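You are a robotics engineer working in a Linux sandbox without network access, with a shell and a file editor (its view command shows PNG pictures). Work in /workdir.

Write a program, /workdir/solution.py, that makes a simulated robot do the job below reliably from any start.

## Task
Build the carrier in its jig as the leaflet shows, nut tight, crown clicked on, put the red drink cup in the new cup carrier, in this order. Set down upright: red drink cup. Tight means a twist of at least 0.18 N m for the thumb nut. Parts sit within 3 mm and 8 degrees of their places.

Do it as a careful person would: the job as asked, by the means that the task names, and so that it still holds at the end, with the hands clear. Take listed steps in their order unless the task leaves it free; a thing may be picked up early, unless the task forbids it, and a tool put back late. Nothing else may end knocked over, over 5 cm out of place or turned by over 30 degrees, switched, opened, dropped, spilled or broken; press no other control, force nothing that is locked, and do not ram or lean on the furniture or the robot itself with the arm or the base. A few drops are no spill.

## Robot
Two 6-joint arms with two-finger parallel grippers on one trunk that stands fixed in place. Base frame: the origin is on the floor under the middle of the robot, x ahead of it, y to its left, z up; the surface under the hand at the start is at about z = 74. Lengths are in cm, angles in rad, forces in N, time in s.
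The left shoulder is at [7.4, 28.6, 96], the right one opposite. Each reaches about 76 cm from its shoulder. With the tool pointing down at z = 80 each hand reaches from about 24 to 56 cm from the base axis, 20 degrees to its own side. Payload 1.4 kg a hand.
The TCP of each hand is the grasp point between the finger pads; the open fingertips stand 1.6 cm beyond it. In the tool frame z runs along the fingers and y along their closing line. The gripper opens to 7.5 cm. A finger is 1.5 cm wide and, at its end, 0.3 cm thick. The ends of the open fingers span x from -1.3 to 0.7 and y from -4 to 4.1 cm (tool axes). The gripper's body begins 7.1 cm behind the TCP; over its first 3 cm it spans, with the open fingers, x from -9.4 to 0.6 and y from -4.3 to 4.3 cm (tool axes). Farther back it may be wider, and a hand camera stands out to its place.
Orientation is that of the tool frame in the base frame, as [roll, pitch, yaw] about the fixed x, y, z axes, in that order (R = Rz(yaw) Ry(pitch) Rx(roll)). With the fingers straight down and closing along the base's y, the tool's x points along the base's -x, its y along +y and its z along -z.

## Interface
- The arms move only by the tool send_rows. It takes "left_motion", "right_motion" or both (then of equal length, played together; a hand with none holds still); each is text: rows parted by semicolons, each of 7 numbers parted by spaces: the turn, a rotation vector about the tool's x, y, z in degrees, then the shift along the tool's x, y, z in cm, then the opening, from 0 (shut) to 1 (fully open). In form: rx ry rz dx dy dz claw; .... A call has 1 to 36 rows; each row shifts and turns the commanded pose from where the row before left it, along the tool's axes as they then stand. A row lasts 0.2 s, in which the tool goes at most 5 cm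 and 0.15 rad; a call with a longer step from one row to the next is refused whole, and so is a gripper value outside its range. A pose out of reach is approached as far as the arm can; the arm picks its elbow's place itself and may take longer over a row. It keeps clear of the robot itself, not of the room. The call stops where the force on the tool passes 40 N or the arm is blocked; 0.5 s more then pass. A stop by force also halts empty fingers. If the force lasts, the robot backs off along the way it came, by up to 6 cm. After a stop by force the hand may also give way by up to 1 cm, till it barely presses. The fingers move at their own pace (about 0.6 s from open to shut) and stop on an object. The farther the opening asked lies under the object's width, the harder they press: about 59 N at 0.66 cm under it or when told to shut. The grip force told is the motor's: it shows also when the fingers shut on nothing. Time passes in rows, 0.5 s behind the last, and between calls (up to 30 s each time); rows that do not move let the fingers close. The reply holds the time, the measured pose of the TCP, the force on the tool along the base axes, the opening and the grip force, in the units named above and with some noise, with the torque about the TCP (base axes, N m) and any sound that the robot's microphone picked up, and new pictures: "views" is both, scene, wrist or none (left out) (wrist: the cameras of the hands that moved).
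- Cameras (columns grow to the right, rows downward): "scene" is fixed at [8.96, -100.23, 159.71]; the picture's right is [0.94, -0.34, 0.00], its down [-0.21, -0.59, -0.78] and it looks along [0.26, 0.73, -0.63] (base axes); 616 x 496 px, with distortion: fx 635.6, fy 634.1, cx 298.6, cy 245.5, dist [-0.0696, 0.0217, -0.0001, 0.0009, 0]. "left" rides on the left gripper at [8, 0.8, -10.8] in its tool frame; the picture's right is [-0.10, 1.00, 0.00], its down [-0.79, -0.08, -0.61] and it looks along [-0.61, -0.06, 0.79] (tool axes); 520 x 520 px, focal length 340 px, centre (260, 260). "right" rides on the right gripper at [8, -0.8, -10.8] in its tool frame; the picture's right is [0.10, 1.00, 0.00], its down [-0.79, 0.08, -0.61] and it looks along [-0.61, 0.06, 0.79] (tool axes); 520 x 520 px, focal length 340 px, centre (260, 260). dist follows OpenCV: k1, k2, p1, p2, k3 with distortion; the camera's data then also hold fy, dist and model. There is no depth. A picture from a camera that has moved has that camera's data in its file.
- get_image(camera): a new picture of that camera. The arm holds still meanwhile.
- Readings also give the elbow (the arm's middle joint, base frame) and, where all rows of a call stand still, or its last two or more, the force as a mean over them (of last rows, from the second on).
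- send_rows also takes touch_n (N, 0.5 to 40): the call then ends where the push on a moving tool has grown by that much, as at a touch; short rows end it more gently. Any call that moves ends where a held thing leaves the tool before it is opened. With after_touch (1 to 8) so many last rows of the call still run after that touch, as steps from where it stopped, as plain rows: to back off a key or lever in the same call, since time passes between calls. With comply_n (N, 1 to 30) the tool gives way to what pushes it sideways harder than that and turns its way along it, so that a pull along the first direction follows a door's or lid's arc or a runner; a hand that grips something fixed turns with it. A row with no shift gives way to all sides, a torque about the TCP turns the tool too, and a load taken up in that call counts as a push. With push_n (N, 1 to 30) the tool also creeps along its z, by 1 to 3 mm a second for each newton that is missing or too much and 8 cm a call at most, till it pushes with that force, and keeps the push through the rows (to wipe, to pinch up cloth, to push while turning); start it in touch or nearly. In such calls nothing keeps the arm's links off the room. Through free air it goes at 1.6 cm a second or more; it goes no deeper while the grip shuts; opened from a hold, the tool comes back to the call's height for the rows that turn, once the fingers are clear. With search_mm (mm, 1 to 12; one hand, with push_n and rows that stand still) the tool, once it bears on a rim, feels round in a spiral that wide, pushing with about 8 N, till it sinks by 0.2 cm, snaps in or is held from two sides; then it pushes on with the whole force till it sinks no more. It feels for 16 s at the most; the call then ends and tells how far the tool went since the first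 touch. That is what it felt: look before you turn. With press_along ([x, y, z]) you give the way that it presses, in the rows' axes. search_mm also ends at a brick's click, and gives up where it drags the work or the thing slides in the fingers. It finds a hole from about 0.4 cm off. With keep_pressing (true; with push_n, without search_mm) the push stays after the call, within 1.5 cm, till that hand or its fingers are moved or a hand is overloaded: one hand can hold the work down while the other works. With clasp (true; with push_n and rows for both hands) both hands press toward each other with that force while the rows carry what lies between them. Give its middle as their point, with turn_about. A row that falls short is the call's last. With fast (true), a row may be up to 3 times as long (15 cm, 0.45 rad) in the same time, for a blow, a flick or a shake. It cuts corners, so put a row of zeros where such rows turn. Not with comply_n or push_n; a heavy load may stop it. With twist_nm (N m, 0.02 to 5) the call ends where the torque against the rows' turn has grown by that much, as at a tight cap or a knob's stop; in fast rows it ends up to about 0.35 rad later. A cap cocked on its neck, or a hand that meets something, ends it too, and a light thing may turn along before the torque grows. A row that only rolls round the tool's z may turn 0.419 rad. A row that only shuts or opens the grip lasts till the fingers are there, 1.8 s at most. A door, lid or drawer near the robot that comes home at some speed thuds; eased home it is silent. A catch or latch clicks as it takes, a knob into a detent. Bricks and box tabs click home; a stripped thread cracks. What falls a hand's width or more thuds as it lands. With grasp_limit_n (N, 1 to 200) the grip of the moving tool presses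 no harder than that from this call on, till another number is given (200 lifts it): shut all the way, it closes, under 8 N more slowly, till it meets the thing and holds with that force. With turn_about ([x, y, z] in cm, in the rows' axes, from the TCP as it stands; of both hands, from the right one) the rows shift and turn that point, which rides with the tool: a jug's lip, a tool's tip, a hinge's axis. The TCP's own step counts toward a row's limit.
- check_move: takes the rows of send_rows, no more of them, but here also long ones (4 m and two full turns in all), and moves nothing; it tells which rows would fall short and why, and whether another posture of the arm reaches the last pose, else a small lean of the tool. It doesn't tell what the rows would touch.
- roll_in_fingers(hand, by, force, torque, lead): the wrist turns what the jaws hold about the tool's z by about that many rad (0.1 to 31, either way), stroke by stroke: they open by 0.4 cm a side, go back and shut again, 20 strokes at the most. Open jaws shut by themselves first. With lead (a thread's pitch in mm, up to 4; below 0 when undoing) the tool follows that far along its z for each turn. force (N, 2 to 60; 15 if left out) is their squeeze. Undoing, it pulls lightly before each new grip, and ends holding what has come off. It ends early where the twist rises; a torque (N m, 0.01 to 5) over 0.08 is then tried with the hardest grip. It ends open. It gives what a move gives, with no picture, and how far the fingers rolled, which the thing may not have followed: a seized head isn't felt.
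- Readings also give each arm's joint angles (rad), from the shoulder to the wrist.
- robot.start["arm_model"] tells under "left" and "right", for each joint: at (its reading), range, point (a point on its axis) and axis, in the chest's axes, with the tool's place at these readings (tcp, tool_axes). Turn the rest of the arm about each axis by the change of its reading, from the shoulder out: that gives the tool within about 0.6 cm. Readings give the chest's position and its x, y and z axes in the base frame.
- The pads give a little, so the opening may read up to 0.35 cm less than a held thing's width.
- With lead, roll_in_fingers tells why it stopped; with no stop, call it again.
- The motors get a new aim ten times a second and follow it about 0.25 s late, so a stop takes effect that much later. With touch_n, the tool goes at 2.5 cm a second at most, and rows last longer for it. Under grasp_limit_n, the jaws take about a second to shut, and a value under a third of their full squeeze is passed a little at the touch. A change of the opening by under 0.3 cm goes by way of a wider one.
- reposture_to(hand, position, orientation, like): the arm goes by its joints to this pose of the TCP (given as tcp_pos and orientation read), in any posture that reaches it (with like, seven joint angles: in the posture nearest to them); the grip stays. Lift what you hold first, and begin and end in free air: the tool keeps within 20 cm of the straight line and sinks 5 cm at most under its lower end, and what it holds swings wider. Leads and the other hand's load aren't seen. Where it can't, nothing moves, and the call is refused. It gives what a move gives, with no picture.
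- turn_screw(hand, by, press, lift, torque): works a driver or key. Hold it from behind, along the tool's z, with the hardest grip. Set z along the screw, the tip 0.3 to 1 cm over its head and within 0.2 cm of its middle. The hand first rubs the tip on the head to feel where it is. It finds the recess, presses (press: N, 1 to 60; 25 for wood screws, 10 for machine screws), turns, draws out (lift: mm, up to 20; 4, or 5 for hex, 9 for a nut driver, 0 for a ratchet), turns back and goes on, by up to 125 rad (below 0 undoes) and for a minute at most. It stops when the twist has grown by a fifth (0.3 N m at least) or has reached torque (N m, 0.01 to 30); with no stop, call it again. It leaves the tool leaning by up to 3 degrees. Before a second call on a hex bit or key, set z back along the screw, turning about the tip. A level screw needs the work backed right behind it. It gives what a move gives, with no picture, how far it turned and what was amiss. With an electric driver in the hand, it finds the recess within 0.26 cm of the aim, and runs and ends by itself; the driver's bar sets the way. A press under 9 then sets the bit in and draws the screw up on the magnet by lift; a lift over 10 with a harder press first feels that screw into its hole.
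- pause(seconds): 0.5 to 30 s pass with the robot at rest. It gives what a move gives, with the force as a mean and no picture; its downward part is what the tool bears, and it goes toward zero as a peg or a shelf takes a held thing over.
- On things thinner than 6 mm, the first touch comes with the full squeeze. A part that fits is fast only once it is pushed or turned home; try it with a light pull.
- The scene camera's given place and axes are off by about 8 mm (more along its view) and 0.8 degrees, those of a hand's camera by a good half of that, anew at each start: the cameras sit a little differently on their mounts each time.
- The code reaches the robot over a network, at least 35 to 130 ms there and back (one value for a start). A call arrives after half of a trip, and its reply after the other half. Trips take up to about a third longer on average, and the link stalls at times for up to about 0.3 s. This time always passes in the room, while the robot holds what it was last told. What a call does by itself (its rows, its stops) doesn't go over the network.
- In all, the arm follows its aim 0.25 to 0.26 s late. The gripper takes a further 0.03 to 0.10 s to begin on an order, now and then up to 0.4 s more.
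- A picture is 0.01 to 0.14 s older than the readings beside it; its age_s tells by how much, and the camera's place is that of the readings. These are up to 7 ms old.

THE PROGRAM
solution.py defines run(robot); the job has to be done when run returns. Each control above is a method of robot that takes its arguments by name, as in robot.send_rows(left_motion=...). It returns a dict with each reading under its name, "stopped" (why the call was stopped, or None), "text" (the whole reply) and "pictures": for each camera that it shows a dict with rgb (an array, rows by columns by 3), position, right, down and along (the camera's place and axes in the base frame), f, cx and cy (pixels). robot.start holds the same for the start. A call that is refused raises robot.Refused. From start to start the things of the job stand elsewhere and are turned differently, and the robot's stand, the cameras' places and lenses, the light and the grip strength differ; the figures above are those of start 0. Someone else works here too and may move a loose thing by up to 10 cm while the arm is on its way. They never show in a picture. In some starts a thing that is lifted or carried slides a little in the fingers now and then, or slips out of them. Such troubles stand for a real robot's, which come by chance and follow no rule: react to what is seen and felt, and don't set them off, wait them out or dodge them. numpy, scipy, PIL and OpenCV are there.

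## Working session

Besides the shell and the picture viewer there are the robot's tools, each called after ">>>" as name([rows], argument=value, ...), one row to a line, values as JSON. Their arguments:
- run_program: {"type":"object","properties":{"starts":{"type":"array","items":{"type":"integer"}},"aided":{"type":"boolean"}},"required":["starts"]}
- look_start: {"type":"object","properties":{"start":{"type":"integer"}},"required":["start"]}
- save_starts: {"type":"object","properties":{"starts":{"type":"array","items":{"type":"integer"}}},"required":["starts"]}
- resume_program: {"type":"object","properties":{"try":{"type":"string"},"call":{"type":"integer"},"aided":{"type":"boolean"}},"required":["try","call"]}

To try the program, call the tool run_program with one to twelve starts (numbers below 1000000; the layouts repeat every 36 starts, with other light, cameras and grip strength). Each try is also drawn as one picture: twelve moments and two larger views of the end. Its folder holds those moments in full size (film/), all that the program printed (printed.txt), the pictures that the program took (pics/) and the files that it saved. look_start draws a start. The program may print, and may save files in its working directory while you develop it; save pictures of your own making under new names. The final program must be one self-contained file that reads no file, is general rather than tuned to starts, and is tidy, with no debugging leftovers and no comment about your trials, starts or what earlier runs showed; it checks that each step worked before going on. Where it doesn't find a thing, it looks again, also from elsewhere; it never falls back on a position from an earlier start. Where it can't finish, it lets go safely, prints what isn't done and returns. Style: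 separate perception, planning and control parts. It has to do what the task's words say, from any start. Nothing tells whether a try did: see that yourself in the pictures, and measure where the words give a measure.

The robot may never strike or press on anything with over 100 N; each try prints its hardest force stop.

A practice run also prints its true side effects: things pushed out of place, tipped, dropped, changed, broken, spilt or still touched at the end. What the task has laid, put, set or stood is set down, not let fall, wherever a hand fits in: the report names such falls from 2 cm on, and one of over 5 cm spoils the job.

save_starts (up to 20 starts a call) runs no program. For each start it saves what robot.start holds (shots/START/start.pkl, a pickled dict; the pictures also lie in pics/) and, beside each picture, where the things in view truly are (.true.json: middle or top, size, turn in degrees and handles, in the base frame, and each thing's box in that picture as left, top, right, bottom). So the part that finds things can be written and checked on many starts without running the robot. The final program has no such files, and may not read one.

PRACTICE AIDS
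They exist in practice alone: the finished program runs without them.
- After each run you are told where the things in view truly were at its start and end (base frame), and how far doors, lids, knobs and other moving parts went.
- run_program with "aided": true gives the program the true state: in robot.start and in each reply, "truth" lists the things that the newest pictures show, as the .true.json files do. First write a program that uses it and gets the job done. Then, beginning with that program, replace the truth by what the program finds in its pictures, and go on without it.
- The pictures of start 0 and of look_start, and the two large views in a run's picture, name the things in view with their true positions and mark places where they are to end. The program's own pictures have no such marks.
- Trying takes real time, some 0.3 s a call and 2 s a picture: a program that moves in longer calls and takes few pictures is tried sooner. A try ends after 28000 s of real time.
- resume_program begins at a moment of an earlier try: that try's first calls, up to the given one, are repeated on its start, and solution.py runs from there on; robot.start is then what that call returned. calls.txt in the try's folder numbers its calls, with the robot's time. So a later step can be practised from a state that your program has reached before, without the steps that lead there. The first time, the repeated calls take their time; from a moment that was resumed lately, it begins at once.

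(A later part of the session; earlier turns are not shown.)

```bash
cd /workdir; cat src/70_job.py
```

```text
# ======================================================================================
# The job
# ======================================================================================

# The twist (N m) by which the nut is made tight, over what its free run takes.
TWIST = 0.35

# What ends a step: a trouble, or sums that fail because a fit is degenerate or a thing is no longer known.
SETBACKS = (Trouble, ValueError, TypeError, IndexError)

# Points of the table to look at, for the left arm: x, y, the tool's heading and pitch, and the opening.
SURVEY = ((44, 8, -20, 14, 7.5), (28, 6, -25, 4, 4.5), (27, 32, 0, 4, 7.5), (44, 33, 5, 14, 6.0),
          (60, 36, 8, 25, 7.5), (59, 12, -15, 25, 7.5), (36, 44, 20, 8, 7.5), (53, 46, 20, 22, 7.5))

# Looks for a lost thing: the camera's distance, how far beside the thing's last place it aims, and the tool's headings.
SEARCH = ((30, (0, 0), (0, -20, 20)), (28, (-9, 0), (0, -20, 20)), (28, (2, 8), (-45, -20)), (28, (2, -8), (45, 20)),
          (28, (8, 0), (0, -20, 20)), (23, (0, 0), (-45, 45)))


class Job:
    def __init__(self, robot):
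        self.estimate = Estimate(robot.start)
        self.sight, self.planner = Sight(self.estimate), Planner(self.estimate)
        self.arms = {hand: Arm(robot, self.estimate, self.planner, hand) for hand in HANDS}
        self.parked = {hand: False for hand in HANDS}
        self.done, self.mishaps, self.upsets, self.surveys = [], 0, 0, 0

    # ---- looking

    def use(self, hand):
        """The arm, with any other one out of its way."""
        for other, side in zip(HANDS, (1, -1)):
            if other != hand and not self.parked[other]:
                self.arms[other].travel(pose((24, 44 * side, 100), pointing(0.6 * side, 0.1)), speed=4.0)
                self.parked[other] = True
        if hand:
            self.parked[hand] = False
            return self.arms[hand]

    def loose(self, thing):
        """Whether a thing lies about, so that it may be moved unseen."""
        fixed = thing.built or thing.holder or (thing.name == "jig" and self.estimate["sole"].built)
        return thing.pose is not None and not fixed

    def look(self, arm, empty=False, review=None):
        """Take a picture, follow what is known and look for the rest. Tells which things were at their places."""
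        picture = arm.picture()
        seen = self.sight.read(picture, empty)
        if review and review.shape.waist:
            self.sight.review(picture, review)
        for thing, there in seen.items():
            if there is False and self.loose(thing) and thing.misses >= thing.sightings:
                log("lost", thing.name)  #D
                self.estimate.forget(thing)
        for thing in self.estimate.things.values():
            if thing.pose is None or (self.loose(thing) and thing.misses > 1):
                seen[thing] = self.sight.find(picture, thing) or seen.get(thing, False)
        debug_look(self, picture, seen)  #D
        return seen

    def survey(self, things):
        """Look over the table until these things are known, each time from a little elsewhere."""
        for hand, side in zip(HANDS, (1, -1)):
            for count, (x, y, yaw, pitch, opening) in enumerate(SURVEY):
                missing = [thing for thing in things if thing.pose is None]
                mine = [thing for thing in missing if len(things) == 1 or
                        (thing.name in ("cup", "crown", "nut", "washer", "crown board")) == (hand == "right")]
                if not mine and (count >= 4 or len(things) == 1):
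                    break
                turn, distance = (0, 18, -18)[self.surveys % 3], (39, 31)[self.surveys % 2]
                arm, axes = self.use(hand), pointing((side * yaw + turn) * DEG, pitch * DEG)
                eye = np.array([x, side * y, TABLE + 1]) - distance * axes @ [-np.sin(13 * DEG), 0, np.cos(13 * DEG)]
                arm.opening = opening
                with contextlib.suppress(Trouble):
                    arm.travel(pose(eye - axes @ camera_mount(hand)[:3, 3], axes), speed=4.0)
                self.look(arm, empty=True)
        self.surveys += 1

    def inspect(self, point, distance, headings=(0, -20, 20, -45, 45)):
        """Look at a point with the hand on its side, or else the other."""
        far = {hand: np.linalg.norm(point - arm.kinematics.base) + 8 * self.parked[hand] for hand, arm in self.arms.items()}
        for hand in sorted(HANDS, key=far.get):
            view = self.planner.view(hand, point, distance, headings=headings)
            if view is not None:
                arm = self.use(hand)
                arm.opening = FULL_OPENING
                arm.travel(view, speed=4.0)
                return self.look(arm, empty=True)
        return {}

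    def locate(self, thing):
        """Make sure that a thing is known: look around where it was, after each mishap from elsewhere, then all over."""
        if self.loose(thing) and thing.misses > 1:
            self.estimate.forget(thing)
        first = max(self.mishaps - 1, 0) % len(SEARCH)
        for distance, shift, headings in SEARCH[first:] + SEARCH[:first]:
            if thing.pose is None and thing.last is not None:
                self.inspect(np.r_[thing.last[:2, 3] + shift, TABLE + 2], distance, headings)
        if thing.pose is None and self.surveys < 9:
            self.survey([thing])
        if thing.pose is None:
            raise Trouble(f"the {thing.name} is nowhere to be seen")

    def verify(self, thing):
        """Have a close look at a thing, from other sides too if need be; forget it if it does not show."""
        for headings in ((0, -20, 20), (-45, -20), (45, 20)):
            if thing.pose is None or self.inspect(thing.pose[:3, 3], 21 + thing.shape.height, headings).get(thing):
                return
        if thing.pose is not None:
            self.estimate.forget(thing)

    def watch(self, arm, thing):
        """Look at a held thing, which may have slid in the fingers."""
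        for slack in (0.1, 1.0, 2.5, 5.0):
            if arm.width < 0.2:
                break
            self.estimate.loosen(thing, slack * np.r_[np.array([3, 4, 3]) * DEG * thing.shape.swivel, 0.15, 0.04, 0.25])
            if self.look(arm).get(thing) is not False:
                return
        raise Trouble(f"the {thing.name} has slipped")

    # ---- where parts belong

    def seat(self, thing):
        seat = SEATS[thing.name]
        if self.estimate[seat.base].pose is None:
            raise Trouble(f"the {seat.base} is not where it was")
        return self.estimate[seat.base].pose @ pose(seat.offset)

    def offset(self, thing):
        """From the thing's seat to the thing."""
        return self.estimate.place(thing)[:3, 3] - self.seat(thing)[:3, 3]

    def seated(self, thing):
        if thing.pose is None:
            return False
        seat, shape, miss = SEATS[thing.name], thing.shape, inverse(self.seat(thing)) @ thing.pose
        turn = abs(wrap(heading(miss), shape.period)) if shape.period else 0
        log("  seated?", thing.name, miss[:3, 3] * 10, lean(miss) / DEG, turn / DEG)  #D
        return (np.hypot(*miss[:2, 3]) < max(seat.play + 0.2, 0.45) and turn < 7 * DEG and lean(miss) < 12 * DEG
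                and -0.5 < miss[2, 3] + shape.radius * lean(miss) < seat.home)

    def tie(self, thing):
        """Take in that a thing sits on its seat."""
        seat, parts = SEATS[thing.name], [0, 1, 3, 4, 5]
        spread = np.array([0.3 * DEG, 0.3 * DEG, 0, 0.6 * seat.play, 0.6 * seat.play, 0.02])
        change = np.r_[np.cross(thing.pose[:3, 2], self.seat(thing)[:3, 2]), -self.offset(thing)]
        rows = self.estimate.relative_rows(thing, self.estimate[seat.base])
        self.estimate.impose(rows[parts], change[parts], spread[parts])

    # ---- picking up and setting down

    def pick(self, thing, move):
        arm, grip, estimate = self.use(move.hand), move.grip, self.estimate
        planned = thing.pose

        def goal(rise):
            tool = spun(thing.pose, move.lift_spin) @ grip.tool
            return shifted(tool, rise * Z + min(rise, over) * slant(tool))

        def confirm(empty=False, review=None):
            there = self.look(arm, empty, review).get(thing)
            if there is False and thing.pose is not None:
                there = self.look(arm).get(thing)
            if there is False and thing.pose is not None:
                estimate.forget(thing)
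            if thing.pose is None or gap(thing.pose, planned) > 1.5 or thing.pose[:3, 2] @ planned[:3, 2] < 0.95 or \
                    abs(thing.pose[2, 3] - planned[2, 3]) > 1.0 or thing.sightings < 2:
                raise Trouble(f"the {thing.name} is not as it was")
            return there

        top = apply(thing.pose, thing.shape.points)[:, 2].max()
        over = top - apply(spun(thing.pose, move.lift_spin) @ grip.tool, TIP)[2]
        arm.opening = max(grip.approach, 4.5)
        arm.travel(self.planner.raised(arm.hand, goal(over), 6))
        confirm(empty=True, review=thing)
        arm.opening = grip.approach
        arm.slide(goal(over + 3), speed=1.5)
        shown = confirm(review=thing)
        arm.slide(goal(over + 1.1))
        if not (confirm() or shown):
            estimate.forget(thing)
            raise Trouble(f"the {thing.name} does not show under the hand")
        arm.creep(goal(over + 0.2), TIP, 0.2)
        arm.slide(goal(-0.1), speed=0.5, learn=False)
        if arm.miss(goal(0), TIP)[2] > 1.2:
            estimate.forget(thing)
            raise Trouble(f"the fingers do not get down to the {thing.name}")
        for _ in range(3):
            high = arm.miss(goal(0), TIP)[2]
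            if high > (0.5 if thing.name == "cup" else 0.12):
                arm.push(np.clip(3 * high, 0.8, 2))
        if self.mishaps < 2:
            confirm()
        log("before grip", arm.miss(goal(0), TIP) * 10, arm.force)  #D
        estimate.hand_over(thing, arm.hand)
        arm.grasp(thing)
        for each in self.arms.values():
            each.snaps = 0
        log("gripped", arm.width, arm.force)  #D
        if not -min(0.45, 0.55 * grip.width) < arm.width - grip.width < max(0.25, 0.06 * grip.width):
            estimate.forget(thing)
            raise Trouble(f"the fingers missed the {thing.name}")
        estimate.loosen(thing, np.r_[np.array([2, 1, 2]) * DEG * thing.shape.swivel, 0.06, 0.25, 0.04])
        touch = apply(spun(np.eye(4), move.lift_spin) @ grip.tool, TIP)
        rows = np.zeros((1, len(estimate.covariance)))
        rows[0, thing.slots] = np.r_[np.cross(thing.pose[:3, :3] @ touch, Y), Y]
        estimate.impose(rows, -apply(thing.pose, touch)[1:2], [0.04 if grip.width > 1 else 0.1], wary=False)
        self.look(arm)
        arm.slide(shifted(arm.tool, 2.5 * Z), speed=0.8)
        self.watch(arm, thing)

    def holding(self, thing, move, place, rise):
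        """The tool's pose at which the held thing is level and by rise over a place."""
        turn = heading(spun(place, move.set_spin) @ move.grip.tool @ thing.pose)
        if thing.shape.period:
            turn -= wrap(turn - heading(place), thing.shape.period)
        return pose(place[:3, 3] + rise * Z, rot(turn * Z)) @ inverse(thing.pose)

    def insert(self, thing, move):
        """Bring a held part over its seat, lower it until it goes in, and let go."""
        arm, seat, estimate = self.arms[move.hand], SEATS[thing.name], self.estimate

        def goal(rise, aside=0.0):
            return shifted(self.holding(thing, move, self.seat(thing), rise), aside)

        def press(rise, aside=0.0):
            arm.slide(goal(rise, aside), speed=0.4, learn=False)
            estimate.jostle(0.08, 0.4 * DEG)
            self.watch(arm, thing)
            log("pressed", self.offset(thing) * 10, arm.force)  #D
            return self.offset(thing)[2]

        arm.travel(self.planner.raised(arm.hand, goal(seat.clear + 1.0), 2.5), speed=1.5 if thing.name == "cup" else 2.5)
        self.watch(arm, thing)
        arm.slide(goal(seat.clear + 1.0))
        self.watch(arm, thing)
        debug_mark(self, "over " + thing.name, move)  #D
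        for attempt in range(14):
            inward = unit((arm.kinematics.base - self.seat(thing)[:3, 3]) * [1, 1, 0])
            aside = 0.055 * np.sqrt(attempt % 7) * rot(2.4 * (attempt - 1) * Z) @ inward
            if attempt or seat.clear > seat.entry:
                arm.slide(goal(seat.entry + 1.1, aside), speed=0.7)
                self.watch(arm, thing)
            fingers = apply(goal(max(seat.rest, 0) + 0.4), gripper_points(arm.hand, arm.width))
            if self.planner.clearance(fingers) < -0.3:
                raise Trouble(f"the {thing.name} sits badly in the fingers")
            tries = 7 if thing.name == "cup" else 3
            arm.creep(goal(seat.entry + 0.25, aside), thing.pose[:3, 3], 0.08 + 0.2 * seat.play, tries)
            log("hover", self.offset(thing) * 10, arm.force)  #D
            if press(max(seat.entry - 0.9, seat.rest), aside) < seat.caught:
                break
        else:
            raise Trouble(f"the {thing.name} does not go in")
        if seat.entry - 0.9 > seat.rest:
            press(seat.rest)
        thing.built = True
        estimate.jostle(0.06, 0.3 * DEG)
        if not self.release(arm, thing, move.grip.release):
            self.verify(thing)

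    def release(self, arm, thing, opening, falls=False):
        """Let go and rise over the thing. True if it is then seen at its place."""
        self.estimate.hand_over(thing, None)
        self.estimate.loosen(thing, [1.5 * DEG] * 3 + [0.08, 0.08, 0.4])
        arm.let_go(thing, opening)
        clear = apply(thing.pose, thing.shape.points)[:, 2].max() + 1.5
        arm.slide(self.planner.drawn_back(arm.hand, arm.tool, clear - apply(arm.tool, TIP)[2]), speed=0.8)
        arm.opening = FULL_OPENING
        arm.slide(self.planner.raised(arm.hand, arm.tool, clear + (6 if falls else 2) - apply(arm.tool, TIP)[2]), speed=0.8)
        if falls:
            self.estimate.forget(thing)
        return self.look(arm).get(thing)

    def set_down(self, thing, tool, falls=False, doubt=0.0):
        """Put a held thing on the table, with the tool at this pose.

        falls: it will settle otherwise than it is held. doubt: how much lower it may hang than is known."""
        arm = self.arms[thing.holder]
        arm.travel(shifted(tool, (2.0 + doubt) * Z), speed=1.5 if thing.name == "cup" else 2.5)
        with contextlib.suppress(Trouble):
            self.watch(arm, thing)
        foot = apply(tool @ thing.pose, thing.shape.points)[:, 2].min()
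        if not arm.touch_down(shifted(tool, (TABLE + doubt - foot) * Z)):
            raise Trouble(f"nothing bears the {thing.name}")
        self.release(arm, thing, arm.width + 1.4, falls)

    def recover(self):
        """After a mishap: set down what a hand still holds, and lift the hands clear."""
        self.upsets += 1
        for arm in self.arms.values():
            thing = self.estimate.load(arm.hand)
            if thing:
                arm.grasp(thing)
            if thing and arm.width > 0.2:
                arm.slide(self.planner.raised(arm.hand, arm.tool, 3), speed=0.8)
                with contextlib.suppress(Trouble):
                    self.watch(arm, thing)
                tool = self.planner.aside(thing)
                if tool is not None and self.upsets < 4:
                    self.set_down(thing, tool, falls=True, doubt=0.3 * thing.shape.height)
                    continue
                if not arm.touch_down(arm.tool):
                    raise Trouble(f"nothing bears the {thing.name}")
            if thing:
                self.estimate.forget(thing)
            if not self.parked[arm.hand]:
                arm.grip(min(arm.width + 1.2, FULL_OPENING))
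                arm.slide(self.planner.drawn_back(arm.hand, arm.tool, 6.5))
        self.upsets = 0

    # ---- the steps

    def mount(self, thing):
        """One go at bringing a part to its seat or nearer to that. True once it is seen to sit there."""
        self.locate(self.estimate["jig"])
        self.locate(thing)
        if not thing.built and self.seated(thing):
            self.verify(thing)
        if thing.pose is not None and not self.seated(thing):
            thing.built = False
            self.carry(thing)
        thing.built = self.seated(thing)
        if thing.built and thing.name not in ("nut", "crown"):
            self.tie(thing)
        return thing.built

    def carry(self, thing):
        """Take a part to its seat; one that has toppled or is badly placed for that, first to another place on the table."""
        if thing.toppled:
            move, tool = self.planner.tumble(thing)
            if move is None:
                return self.clear_away(thing)
            log("flip", move.hand, lean(thing.pose) / DEG, lean(tool @ inverse(move.grip.tool)) / DEG, tool[:3, 3])  #D
            self.pick(thing, move)
            return self.set_down(thing, tool, falls=True)
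        goal = shifted(self.seat(thing), max(SEATS[thing.name].rest, 0) * Z)
        moves = self.planner.moves(thing, thing.pose, goal)
        direct = moves[min(self.mishaps // 2, len(moves) - 1)] if moves else None
        if direct is None or direct.cost > 6:
            cost, move, place = self.planner.relay(thing, goal)
            if move and (direct is None or cost < direct.cost):
                log("relay", move.hand, place[:3, 3], cost, direct and direct.cost)  #D
                self.pick(thing, move)
                return self.set_down(thing, self.holding(thing, move, place, 0))
        if direct is None:
            return self.clear_away(thing)
        log("move", thing.name, direct.hand, direct.cost, np.arccos(-direct.grip.tool[2, 2]) / DEG)  #D
        self.pick(thing, direct)
        self.insert(thing, direct)

    def clear_away(self, thing):
        """Take a part in any grip that fits, after each mishap in another one, and set it down where there is room."""
        moves = self.planner.any_grips(thing)[:5]
        if not moves:
            self.estimate.forget(thing)
            raise Trouble(f"no grip takes the {thing.name}")
        log("relay any", len(moves), moves[0].hand, moves[0].cost)  #D
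        self.pick(thing, moves[self.mishaps % len(moves)])
        self.recover()

    def busy(self):
        return next((hand for hand in HANDS if not self.parked[hand]), None)

    def tighten(self, nut):
        """Run the nut down stroke by stroke; turn slowly near its seat, until the twist has grown by TWIST.

        The hand bears down to keep the sole in the jig. Work that has climbed out even so is shoved or turned back."""
        debug_mark(self, "tighten")  #D
        move = self.planner.stroke(self.seat(nut), 0.4, self.busy())
        arm, estimate, first, last = self.use(move.hand), self.estimate, move.lift_spin, move.set_spin
        log("stroke", move.hand, move.cost, np.arccos(-move.grip.tool[2, 2]) / DEG, (move.lift_spin - move.set_spin) / DEG)  #D
        winder, twist, returns, sole = Winder(arm, nut, move), 0.0, 0, estimate["sole"]

        def come_to(goal, shove=0.0):
            arm.slide(goal, speed=0.4 if shove else 3.5, learn=not shove)
            estimate.loosen(nut, [0.3 * DEG] * 3 + [0.03, 0.03, 0.05])
            estimate.jostle(0.1 + shove, 0.3 * DEG, 1.2 * DEG)
            self.look(arm)
            log("stroke", self.offset(nut) * 10, lean(estimate["shell"].pose) / DEG, self.offset(sole) * 10)  #D
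            if nut.misses > 3:
                estimate.forget(nut)
                raise Trouble("the nut is not on the stud")
            return self.offset(nut)[2]

        arm.opening = move.grip.approach
        arm.travel(winder.goal(first, 2.5))
        self.look(arm)
        for _ in range(64):
            height, tight = come_to(winder.goal(first)), twist >= TWIST
            tilted, astray = lean(estimate["shell"].pose) > 1.2 * DEG, self.offset(sole) * [1, 1, 0]
            if tight and (not tilted or returns > 3):
                self.tie(sole)
                return come_to(shifted(arm.tool, 3.5 * Z)) < 0.3 and not nut.misses
            if tight:
                come_to(winder.goal(last))
            near = height < 0.2 or (height < 0.35 and twist > 0.12)
            winder.take(last if tight else first, 200 if tight or near else 20)
            if np.linalg.norm(astray) > (0.2 if tilted else 0.4):
                come_to(shifted(arm.tool, -astray), np.linalg.norm(astray))
            if tight:
                winder.wind(last, first, 4, 0.7 * TWIST)
                twist, returns = 0.0, returns + 1
            elif near:
                twist = winder.wind(first, last, 10, TWIST)
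            else:
                twist = min(winder.run(first, last, 10), 0.9 * TWIST)
                if twist > 0.15 and height > 0.35:
                    winder.turn(last, first, 4)
            arm.grip(move.grip.release)
        raise Trouble("the nut does not get tight")

    def click(self, crown):
        """Press the crown home with the shut fingertips on the floor of its pocket. True if it has snapped in."""
        debug_mark(self, "click")  #D
        move = self.planner.stroke(self.seat(crown), 2.6, self.busy())
        arm, spin = self.use(move.hand), (move.lift_spin + move.set_spin) / 2

        def goal(rise):
            return pose(crown.pose[:3, 3] + rise * Z, rot(spin * Z)) @ move.grip.tool

        def snapped():
            return any(each.snaps for each in self.arms.values())

        arm.opening = 0
        arm.travel(goal(2.5))
        self.look(arm)
        arm.slide(goal(-0.3), speed=0.6, learn=False)
        aim = arm.aim
        for count in range(6):
            arm.push(5)
            log("push", arm.force, (arm.tool - goal(0))[:3, 3] * 10)  #D
            if count and snapped():
                break
        arm.send([arm.aim + share * (aim - arm.aim) for share in (0.25, 0.5, 0.75, 1)])
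        arm.slide(goal(2.5))
        arm.opening = FULL_OPENING
        self.estimate.loosen(crown, [2 * DEG, 2 * DEG, 0, 0.1, 0.1, 0.3])
        self.estimate.jostle(0.08, 0.4 * DEG)
        self.look(arm)
        log("clicked", self.offset(crown) * 10, lean(crown.pose) / DEG)  #D
        home = self.seated(crown) and (snapped() or self.offset(crown)[2] < 0.08)
        if home:
            self.tie(crown)
        return home

    def stand_back(self, cup):
        """Draw the hands away. True if the cup is still seen in the carrier."""
        if not self.inspect(apply(cup.pose, 4 * Z), 34).get(cup):
            self.verify(cup)
        return self.seated(cup)

    def fit(self, thing):
        """Mount a part and make it fast, with fresh tries after mishaps."""
        finish = {"nut": self.tighten, "crown": self.click, "cup": self.stand_back}.get(thing.name)
        why, upset, self.mishaps = f"the {thing.name} does not stay in its place", False, 0
        for _ in range(16):
            try:
                if upset:
                    self.recover()
                upset = False
                if self.mount(thing) and (finish is None or finish(thing)):
                    return
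            except SETBACKS as trouble:
                log("TROUBLE", trouble, "" if isinstance(trouble, Trouble) else traceback.format_exc())  #D
                why, upset, self.mishaps = str(trouble), True, self.mishaps + 1
        raise Trouble(why)

    def build(self):
        for name in list(SEATS)[len(self.done):]:
            debug_mark(self, name)  #D
            self.fit(self.estimate[name])
            self.done.append(name)

    def withdraw(self):
        """Give up: leave the hands empty and clear of the work."""
        for _ in range(6):
            with contextlib.suppress(*SETBACKS):
                self.recover()
                return self.use(None)


def run(robot):
    job = Job(robot)
    with contextlib.suppress(*SETBACKS):
        job.survey(list(job.estimate.things.values()))
    try:
        job.build()
    except Trouble as trouble:
        job.withdraw()
        print(f"Not done: {', '.join(name for name in SEATS if name not in job.done)} ({trouble}).")
```

```bash
cd /workdir; cat src/45_sight.py
```

```text
# ======================================================================================
# Perception: following known things and finding the others
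# ======================================================================================

class Sight:
    """Reads pictures into the estimate."""

    SUPPORT = {"sole": 0.6, "crown": 0.55, "cup": 0.55, "nut": 0.55, "jig": 0.58, "sole board": 0.8, "crown board": 0.8}

    def __init__(self, estimate):
        self.estimate, self.shown = estimate, []

    def read(self, picture, empty=False):
        """Follow all known things. Tells for each whether it is at its place; None if it is out of view."""
        if empty:
            self.calibrate(picture)
        picture.mask_gripper(self.estimate.mount(picture.hand))
        picture.mask_deck(self.estimate.camera(picture.hand))
        self.align(picture)
        seen = {thing: self.follow(picture, thing) for thing in self.estimate.known()}
        self.shown = [thing for thing, there in seen.items() if there]
        for thing, there in seen.items():
            if there is not None:
                thing.misses = 0 if there else thing.misses + 1
        return seen

    def edges(self, picture, thing, place, solids=None):
        estimate = self.estimate
        camera = estimate.camera(picture.hand)
        eye = apply(inverse(place), camera[:3, 3])
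        contours = [contour for solid in solids or thing.shape.solids for contour in solid.contours(eye)]
        blockers, ray = [(thing.shape, place)], unit(camera[:3, 3] - place[:3, 3])
        for other in estimate.known():
            where = estimate.place(other)
            apart = np.linalg.norm(np.cross(where[:3, 3] - place[:3, 3], ray))
            if other is not thing and not other.shape.flat and \
                    apart < 1.4 * (thing.shape.radius + other.shape.radius) + other.shape.height:
                blockers.append((other.shape, where))
        return Edges(picture, camera, contours, place, blockers)

    def in_view(self, picture, thing):
        place = self.estimate.place(thing)
        local = apply(inverse(self.estimate.camera(picture.hand)), place[:3, 3])
        return (abs(local[:2]).max() < 0.8 * local[2] + 1.5 * thing.shape.radius and np.linalg.norm(local) < 62
                and self.edges(picture, thing, place).share > 0.2)

    def floor(self, picture, point, radius):
        """The covariance of what one fit gets wrong however many edges it has."""
        sight = point - self.estimate.camera(picture.hand)[:3, 3]
        pixel = np.linalg.norm(sight) / picture.focal
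        floor = np.diag([(0.6 * pixel / radius) ** 2] * 3 + [(0.2 * pixel) ** 2] * 3)
        floor[3:, 3:] += np.outer(sight, sight) * (0.2 * pixel / radius) ** 2
        return floor

    def calibrate(self, picture):
        """Find from the empty fingers' contours how the camera sits on its hand."""
        estimate, hand, contours = self.estimate, picture.hand, []
        for finger in finger_contours(hand, picture.width):
            middle = finger[[1, 2, 5]].mean(0)
            for a, b, count in zip(finger, finger[1:], (12, 10, 2, 4, 8, 8)):
                points = a + (np.arange(count)[:, None] + 0.5) / count * (b - a)
                out = (a + b) / 2 - middle if count < 5 else np.sign(middle[1]) * (1 if a[0] > 0 else -1) * Y
                contours.append((points, np.tile(b - a, (count, 1)), np.tile(out, (count, 1)), "dark", 1.0))
        tool, camera = estimate.tool(hand), estimate.camera(hand)
        rows = estimate.tool_rows(hand, tool[:3, 3]) - estimate.camera_rows(hand, tool[:3, 3])
        root = np.linalg.cholesky(estimate.doubt(rows) + self.floor(picture, tool[:3, 3], 4.0))
        fit = fit_edges(lambda twist: Edges(picture, camera, contours, nudged(tool, twist), masked=False), root)
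        if fit and fit.support > 0.6 and fit.surprise < 30:
            estimate.absorb(rows, root, fit)

    def align(self, picture):
        """Set the camera roughly right on all large things at once, so that none is mistaken alone."""
        estimate = self.estimate
        things = [thing for thing in estimate.known() if thing.shape.radius > 4 and not thing.holder
                  and not thing.misses and self.in_view(picture, thing)]
        if len(things) < 2:
            return
        origin = things[0].pose[:3, 3]
        rows = estimate.thing_rows(things[0]) - estimate.camera_rows(picture.hand, origin)
        if not things[0].shape.period:
            rows[2] = estimate.thing_rows(estimate["jig"])[2] - estimate.camera_rows(picture.hand, origin)[2]

        def edges_at(twist):
            move = nudged(pose(origin), twist) @ pose(-origin)
            first, *others = [self.edges(picture, thing, move @ thing.pose) for thing in things]
            return first.join(others, origin + twist[3:])

        fit = fit_edges(edges_at, np.linalg.cholesky(2 * estimate.doubt(rows) + self.floor(picture, origin, 5.0)))
        if fit and fit.support > 0.5:
            estimate.impose(rows, fit.twist, [0.4 * DEG] * 3 + [0.12] * 3, wary=False)

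    def match(self, picture, thing):
        estimate = self.estimate
        place = estimate.place(thing)
        rows = estimate.thing_rows(thing) - estimate.camera_rows(picture.hand, place[:3, 3])
        root = np.linalg.cholesky(estimate.doubt(rows) + self.floor(picture, place[:3, 3], thing.shape.radius))
        return rows, root, fit_edges(lambda twist: self.edges(picture, thing, nudged(place, twist)), root)

    def convincing(self, thing, fit, allowance=0.0):
        return fit is not None and fit.support > self.SUPPORT.get(thing.name, 0.65) - allowance and fit.surprise < 28

    def follow(self, picture, thing):
        """Whether a thing is at its place, or None. Too little shows of the covered sole, which goes with the shell."""
        if thing.name == "cup" and thing.holder == picture.hand:
            return self.follow_drink(picture, thing)
        if (thing.name == "sole" and self.estimate["shell"].built) or not self.in_view(picture, thing):
            return None
        rows, root, fit = self.match(picture, thing)
        if thing.name == "sole" and not (thing.built or thing.holder) and fit and self.orient(picture, thing, fit):
            rows, root, fit = self.match(picture, thing)
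        if fit is None or fit.share < 0.2:
            return None
        if not self.convincing(thing, fit) and fit.share > 0.45:
            before = self.estimate.covariance.copy()
            self.estimate.loosen(thing, [1.5 * DEG] * 3 + [0.2] * 3)
            rows, root, wider = self.match(picture, thing)
            if self.convincing(thing, wider) and wider.support > min(fit.support + 0.1, 0.8):
                fit = wider
            else:
                self.estimate.covariance = before
        if self.convincing(thing, fit, 0.1 if thing.holder else 0.0):
            self.estimate.absorb(rows, root, fit)
            thing.sightings += 1
            if not (thing.built or thing.holder or thing.shape.flat):
                self.rest(thing)
            return True
        place = self.estimate.place(thing)
        near = np.linalg.norm((place - self.estimate.camera(picture.hand))[:3, 3]) < 30 + 6 * thing.shape.radius
        return False if fit.share > 0.45 and near and (thing.holder or not self.grazes(picture, place)) else None

    def follow_drink(self, picture, cup):
        """Of the clear cup in a hand only the level round of its drink shows well; its size tells how far off it is."""
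        estimate, place, camera = self.estimate, self.estimate.place(cup), self.estimate.camera(picture.hand)
        middle, eye = apply(place, DRINK_LEVEL * Z), camera[:3, 3]
        points = [picture.on_level(camera, pixel, middle[2]) for pixel in picture.border(cup.shape.colour)]
        if len(points) < 200 or any(point is None for point in points):
            return False
        points = np.array(points)[:, :2]
        centre = np.linalg.lstsq(np.c_[2 * points, np.ones(len(points))], (points ** 2).sum(1), rcond=None)[0][:2]
        radii = np.linalg.norm(points - centre, axis=1)
        seen = eye + (np.r_[centre, middle[2]] - eye) * DRINK_RADIUS / radii.mean()
        rows = np.c_[-skew(middle - place[:3, 3]), np.eye(3)] @ estimate.thing_rows(cup)
        rows -= estimate.camera_rows(picture.hand, middle)[3:]
        return bool(radii.std() < 0.07 * radii.mean() and estimate.impose(rows, seen - middle, [0.08, 0.08, 0.17]))

    def grazes(self, picture, place):
        """Whether the camera is so low that a thing at this place would show against the room."""
        return unit((self.estimate.camera(picture.hand) - place)[:3, 3])[2] < 0.33

    def orient(self, picture, thing, fit):
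        """A round thing's narrow key is easily mistaken, so try it at all headings. True if another is better."""
        place, keys = nudged(thing.pose, fit.twist), [s for s in thing.shape.solids if not s.outline.radius]
        turns, scores = np.arange(0, 360, 2) * DEG, []
        for turn in turns:
            edges = self.edges(picture, thing, place @ pose(turn=rot(turn * Z)), keys)
            offsets, clear = edges.measure(2.5) if len(edges.points) else (0, np.zeros(0))
            scores.append(edges.weights @ (clear * np.exp(-(offsets / 1.8) ** 2) - 0.3))
        best = int(np.argmax(scores))
        log("    orient", round(turns[best] / DEG), scores[best], scores[0])  #D
        if scores[best] < max(scores[-1], *scores[:2]) + 1.5:
            return False
        self.estimate.loosen(thing, [0, 0, 2 * DEG, 0.1, 0.1, 0])
        thing.pose = thing.pose @ pose(turn=rot(turns[best] * Z + fit.twist[2] * Z))
        return True

    def rest(self, thing):
        """A loose thing that seems to rest flat on the table or a board is taken to do so."""
        estimate, shape, levels = self.estimate, thing.shape, [TABLE]
        for other in estimate.known():
            point = apply(inverse(other.pose), thing.pose[:3, 3]) * [1, 1, 0]
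            if other.built and gap(other.pose, thing.pose) < other.shape.radius + shape.radius:
                return
            if other.shape.flat and other.shape.solids[0].depth(point + 0.6 * Z) > -0.3:
                top = TABLE + other.shape.height
                levels = [top, top + {"washer": 0.8, "magnet": -0.8}.get(thing.kind, 0)]
        rows, axis = estimate.thing_rows(thing), thing.pose[:3, 2]
        if shape.waist and abs(axis[2]) < 0.5:
            tilts, slant, foot = np.cross(axis, Z)[None], -axis[2:], thing.pose[2, 3] - shape.radius
        else:
            tilts, slant = np.eye(3)[:2], np.cross(axis, Z)[:2] * np.sign(axis[2])
            foot = thing.pose[2, 3] - shape.height * (axis[2] < 0)
        doubt, misses = np.sqrt(estimate.doubt(rows)[5, 5]), np.array(levels) - foot
        miss, *others = sorted(set(misses), key=abs)
        plain = doubt < 0.25 and abs(miss) < 0.15 + 2 * doubt and all(abs(other) > 0.3 + 3 * doubt for other in others)
        if plain and np.linalg.norm(slant) < 4 * DEG + 0.1 / shape.radius:
            estimate.impose(np.vstack([tilts @ rows[:3], rows[5]]), np.r_[slant, miss],
                            [0.3 * DEG] * len(slant) + [0.03], wary=False)

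    # ---- finding

    def spots(self, picture, thing):
        """Places where the thing may show."""
        camera, shape, spots = self.estimate.camera(picture.hand), thing.shape, []
        if thing.last is not None and shape.radius > 3 and not shape.flat and self.over_jig(thing.last):
            spots = [pose((*thing.last[:2, 3], z), rot(heading(thing.last) * Z))
                     for z in seat_height(thing.name) + np.arange(0.3, 5.0, 1.0) if z < thing.last[2, 3] + 1]
        if not shape.colour:
            return spots + self.scan(picture, thing)
        ranked, middle = [], shape.height * (0.6 if thing.name == "cup" else 0.3)
        for pixel, area in picture.blobs(shape.colour):
            ends = [picture.on_level(camera, pixel, TABLE + middle + z) for z in (7.0, 0.7)]
            if ends[0] is None or np.linalg.norm(ends[1] - camera[:3, 3]) > 52 + shape.radius or area <= 25:
                continue
            for point in self.landings(thing, np.linspace(*ends, 43) - middle * Z):
                size = np.sqrt(area / np.pi) * apply(inverse(camera), point)[2] / picture.focal / shape.radius
                if (0.35 if shape.radius > 3 else 0.5) < size < 1.9:
                    ranked.append((abs(np.log(size)), *point))
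        return spots + [pose(point) for _, *point in sorted(ranked)[:5]]

    def over_jig(self, place):
        jig = self.estimate["jig"]
        return jig.pose is not None and gap(place, jig.pose) < jig.shape.radius + 2

    def landings(self, thing, line):
        """The points of a falling line at which a small stray part would rest on what is built, else its end."""
        inside = np.zeros(len(line), bool)
        if thing.last is not None and thing.shape.radius < 3:
            for other in self.estimate.known():
                for solid in other.shape.solids if other.built else ():
                    inside |= solid.depth(apply(inverse(other.pose), line)) > 0
        return line[1:][inside[1:] & ~inside[:-1]][:3] if inside.any() else line[-1:]

    def sweep(self, picture, thing, trials):
        """Slide the thing's edges from each place by all its shifts. The few poses that agree best with the picture."""
        camera, found, spots = self.estimate.camera(picture.hand), [], []
        for place, shifts in trials:
            near = np.linalg.norm((place - camera)[:3, 3]) < 54
            if near and picture.shows(picture.project(camera, place[:3, 3] + shifts[::7])).any():
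                eye = apply(inverse(place), camera[:3, 3])
                contours = [contour for solid in thing.shape.solids for contour in solid.contours(eye)]
                edges = Edges(picture, camera, contours, place, masked=False)
                if edges.share > 0.4:
                    score = edges.scan(shifts, 48) * edges.share ** 0.5
                    found.append((score.max(), shifted(place, shifts[score.argmax()])))
        for score, spot in sorted(found, key=lambda entry: -entry[0]):
            if score > 0.25 and len(spots) < 4 and all(gap(spot, other) > 1.5 for other in spots) and \
                    not self.taken(thing, spot) and not self.covers(picture, thing, spot):
                spots.append(spot)
        return spots

    def scan(self, picture, thing):
        """Search all of the table that the picture shows."""
        shape = thing.shape
        step, tile, z = (0.6, 12.0, TABLE) if shape.flat else (0.35, 7.0, TABLE + 0.8)
        line = np.arange(-tile / 2, tile / 2, step)
        shifts = grid(line, line, 0)
        return self.sweep(picture, thing, [(pose(point, rot(turn * Z)), shifts) for turn in shape.turns(0.9) for point
                                           in grid(np.arange(22, 76, tile), np.arange(-60, 64, tile), z)])

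    def leanings(self, picture, thing):
        """Search round the work for a thing that leans on it: its low side outward, and both sides borne."""
        jig, shape, trials = self.estimate["jig"], thing.shape, []
        built = [other for other in self.estimate.known() if other.built]
        rims = np.vstack([jig.pose[:3, 3], *(apply(other.pose, other.shape.points) for other in built)])
        radii = np.arange(0, 20, 0.1)
        reach = np.hypot(*(rims - jig.pose[:3, 3])[:, :2].T)
        profile = np.where(reach > radii[:, None], rims[:, 2] - TABLE, 0).max(1).clip(jig.shape.height * (radii < 8))
        foot = disc(shape.radius, 0.5)
        for tilt in np.arange(12, 61, 6) * DEG:
            under = foot @ rot(tilt * Y).T
            shifts = grid(np.arange(0, 12, 0.3), np.arange(-0.7, 0.8, 0.35), 0)
            rises = np.interp(np.linalg.norm((shifts[:, None] + under)[..., :2], axis=2), radii, profile) - under[:, 2]
            shifts[:, 2] = rises.max(1)
            shifts = shifts[abs(rises[:, foot[:, 0] > 0].max(1) - rises[:, foot[:, 0] < 0].max(1)) < 1.4]
            for side, turn in itertools.product(np.arange(0, 360, 10) * DEG, shape.turns(1.5)) if len(shifts) else ():
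                frame, middle = pose(jig.pose[:3, 3], rot(side * Z)), np.median(shifts, axis=0)
                trials.append((frame @ pose(middle, rot(tilt * Y) @ rot(turn * Z)), (shifts - middle) @ frame[:3, :3].T))
        return self.sweep(picture, thing, trials)

    def astride(self, thing, place):
        """Whether a thing at this place reaches over the edge of a board or of anything else, so that it may tilt."""
        for other in self.estimate.known():
            if other is not thing and not other.holder:
                solid, points = other.shape.solids[0], apply(inverse(other.pose) @ place, thing.shape.points)
                depths = solid.depth(points * [1, 1, 0] + (solid.bottom + solid.top) / 2 * Z)
                if depths.min() < 0 < depths.max():
                    return True
        return False

    def guesses(self, thing, spot):
        """Poses in which a thing may rest at a spot, each with its spread."""
        (x, y, z), turn, shape = spot[:3, 3], heading(spot), thing.shape
        tilt, rise = {"cup": (1, 0.4), "crown": (6, 0.6), "washer": (2, 0.7)}.get(thing.kind, (2, 0.6))
        if lean(spot) > 5 * DEG:
            return [(spot, np.array([5 * DEG, 5 * DEG, 10 * DEG if shape.period else 1e-3, 0.3, 0.3, 0.8]))]
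        if thing.last is not None and thing.name in ("sole", "ballast", "shell") and self.astride(thing, spot):
            tilt = 5
        if shape.flat:
            z, tilt, rise = TABLE, 0.1, 0.03
        elif z < TABLE + 1:
            z += {"cup": -0.6, "washer": 0.9}.get(thing.kind, 0)
        else:
            tilt = 7
        sideways = 0.2 * shape.radius if shape.colour else 0.4 if z < TABLE + 1 else 0.8
        spread = np.array([tilt * DEG, tilt * DEG, 8 * DEG if shape.period else 1e-3, sideways, sideways, rise])
        headings = {"sole": np.arange(-180, 180, 45) * DEG, "jig": np.array([0, -25, 25]) * DEG}.get(thing.kind, [turn])
        found = [(pose((x, y, z), rot(angle * Z)), spread) for angle in headings]
        if shape.waist:
            if not shape.reversible:
                found.append((pose((x, y, z + shape.height), rot(np.pi * X)), spread))
            for angle in np.arange(0, 180 if shape.reversible else 360, 45) * DEG:
                lying = pose((x, y, z + shape.radius), rot(angle * Z) @ rot(np.pi / 2 * Y))
                found.append((lying @ pose(-shape.waist * Z), spread + [0, 0, 14 * DEG, 0, 0, 0]))
        return found

    def overlap(self, picture, thing, place):
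        """How well a thing's silhouette and the patch of its colour cover each other."""
        camera, drawn = self.estimate.camera(picture.hand), np.zeros_like(picture.free)
        for solid in thing.shape.solids:
            rims = picture.project(camera, apply(place, np.vstack([solid.rim(z)[0] for z in (solid.bottom, solid.top)])))
            cv2.fillConvexPoly(drawn, cv2.convexHull(np.round(rims).astype(np.int32)), 1)
        near = cv2.dilate(drawn, np.ones((1 + int(0.8 * np.sqrt(drawn.sum())),) * 2, np.uint8)) & picture.free
        coloured, drawn = picture.tone(thing.shape.colour)[near > 0] > 0.4, drawn[near > 0] > 0
        return (coloured & drawn).sum() / max((coloured | drawn).sum(), 1)

    def covers(self, picture, thing, place):
        """Whether a thing at this place would hide a small coloured part that the picture shows."""
        local = inverse(place)
        eye = apply(local, self.estimate.camera(picture.hand)[:3, 3])
        for other in self.shown:
            if other is not thing and other.built and other.shape.colour and other.shape.radius < 3:
                points = apply(local @ other.pose, other.shape.points)
                if np.any([solid.hides(points, eye) for solid in thing.shape.solids], axis=0).mean() > 0.9:
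                    return True
        return False

    def candidates(self, picture, thing, spots):
        """The convincing fits at these spots, best first: (merit, pose, the guess, its spread)."""
        estimate, hand, found = self.estimate, picture.hand, []
        for place, spread in [guess for spot in spots for guess in self.guesses(thing, spot)]:
            if self.taken(thing, place) or self.grazes(picture, place):
                continue
            sight, slide = place[:3, 3] - estimate.camera(hand)[:3, 3], np.eye(6)
            slide[3:, 3:] = np.outer(sight / min(sight[2], -0.3 * np.linalg.norm(sight)), Z)
            doubt = estimate.doubt(estimate.camera_rows(hand, place[:3, 3])) + np.diag(spread ** 2)
            doubt = slide @ doubt @ slide.T + np.diag(spread ** 2 * [0, 0, 0, 1, 1, 0])
            fit = fit_edges(lambda twist: self.edges(picture, thing, nudged(place, twist)), np.linalg.cholesky(doubt))
            if not self.convincing(thing, fit) or fit.share <= 0.45:
                continue
            fitted, merit = nudged(place, fit.twist), fit.merit
            if thing.shape.waist:
                faint_collar = 0.06 * (fitted[2, 2] < -0.8)
                merit += self.overlap(picture, thing, fitted) - 0.2 * fit.share + faint_collar
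            if not self.taken(thing, fitted) and not self.covers(picture, thing, fitted):
                found.append((merit, fitted, place, spread))
        return sorted(found, key=lambda candidate: -candidate[0])

    def adopt(self, picture, thing, fitted, place, spread):
        """Begin anew with a thing at a fitted pose. False if it does not hold up."""
        estimate, resting, radius = self.estimate, [0, 1, 5], thing.shape.radius
        estimate.set(thing, fitted, [0.5, 0.5, 0.5, 8, 8, 8])
        rows = estimate.thing_rows(thing) - estimate.camera_rows(picture.hand, fitted[:3, 3])
        estimate.impose(rows, np.zeros(6), [0.1 / radius ** 0.5] * 3 + [0.3, 0.3, 0.3 + 0.5 / radius])
        estimate.impose(estimate.thing_rows(thing)[resting], twist_between(thing.pose, place)[resting], spread[resting])
        if not self.follow(picture, thing):
            thing.pose = None
        return thing.pose is not None

    def find(self, picture, thing):
        """Look for a thing all over the picture. A large one that has left the fingers may lean on the work."""
        found = self.candidates(picture, thing, self.spots(picture, thing))
        if thing.fell and thing.name in ("ballast", "shell", "crown") and not (found and found[0][0] > 0.95):
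            found += [entry for entry in self.candidates(picture, thing, self.leanings(picture, thing)) if entry[0] > 0.76]
        return bool(found) and self.adopt(picture, thing, *max(found, key=lambda candidate: candidate[0])[1:])

    def review(self, picture, thing):
        """From nearby, check which way up a part is that may topple."""
        waist, foot = apply(thing.pose, thing.shape.waist * Z), apply(thing.pose, thing.shape.points)[:, 2].min()
        found = self.candidates(picture, thing, [pose((*waist[:2], foot))])
        likeness = [fitted[:3, 2] @ thing.pose[:3, 2] for _, fitted, *_ in found]
        likeness = np.abs(likeness) if thing.shape.reversible else likeness
        alike = [merit for (merit, *_), like in zip(found, likeness) if like > 0.9]
        log("    review", [(round(c[0], 2), round(like, 1)) for c, like in zip(found, likeness)][:4])  #D
        if found and found[0][0] > max(alike, default=0) + 0.03:
            self.adopt(picture, thing, *found[0][1:])

    def taken(self, thing, place):
        """Whether a place is off the table or holds another thing. A stray part may lie on what is built."""
        jig = self.estimate["jig"]
        edge = 14 if jig.pose is None or thing is jig else jig.pose[0, 3] - APRON + 0.7 * thing.shape.radius - 3
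        if not (edge < place[0, 3] < 78 and abs(place[1, 3]) < 68):
            return True
        stray = thing.last is not None and (thing.shape.radius < 3 or place[2, 3] > seat_height(thing.name) - 0.6)
        for other in self.estimate.known():
            beneath = other.built and stray and other.shape is not thing.shape
            if other is not thing and not other.holder and not beneath and other.shape.flat == thing.shape.flat and \
                    gap(place, other.pose) < 0.75 * (other.shape.radius + thing.shape.radius) + 0.3:
                return True
        return False
```

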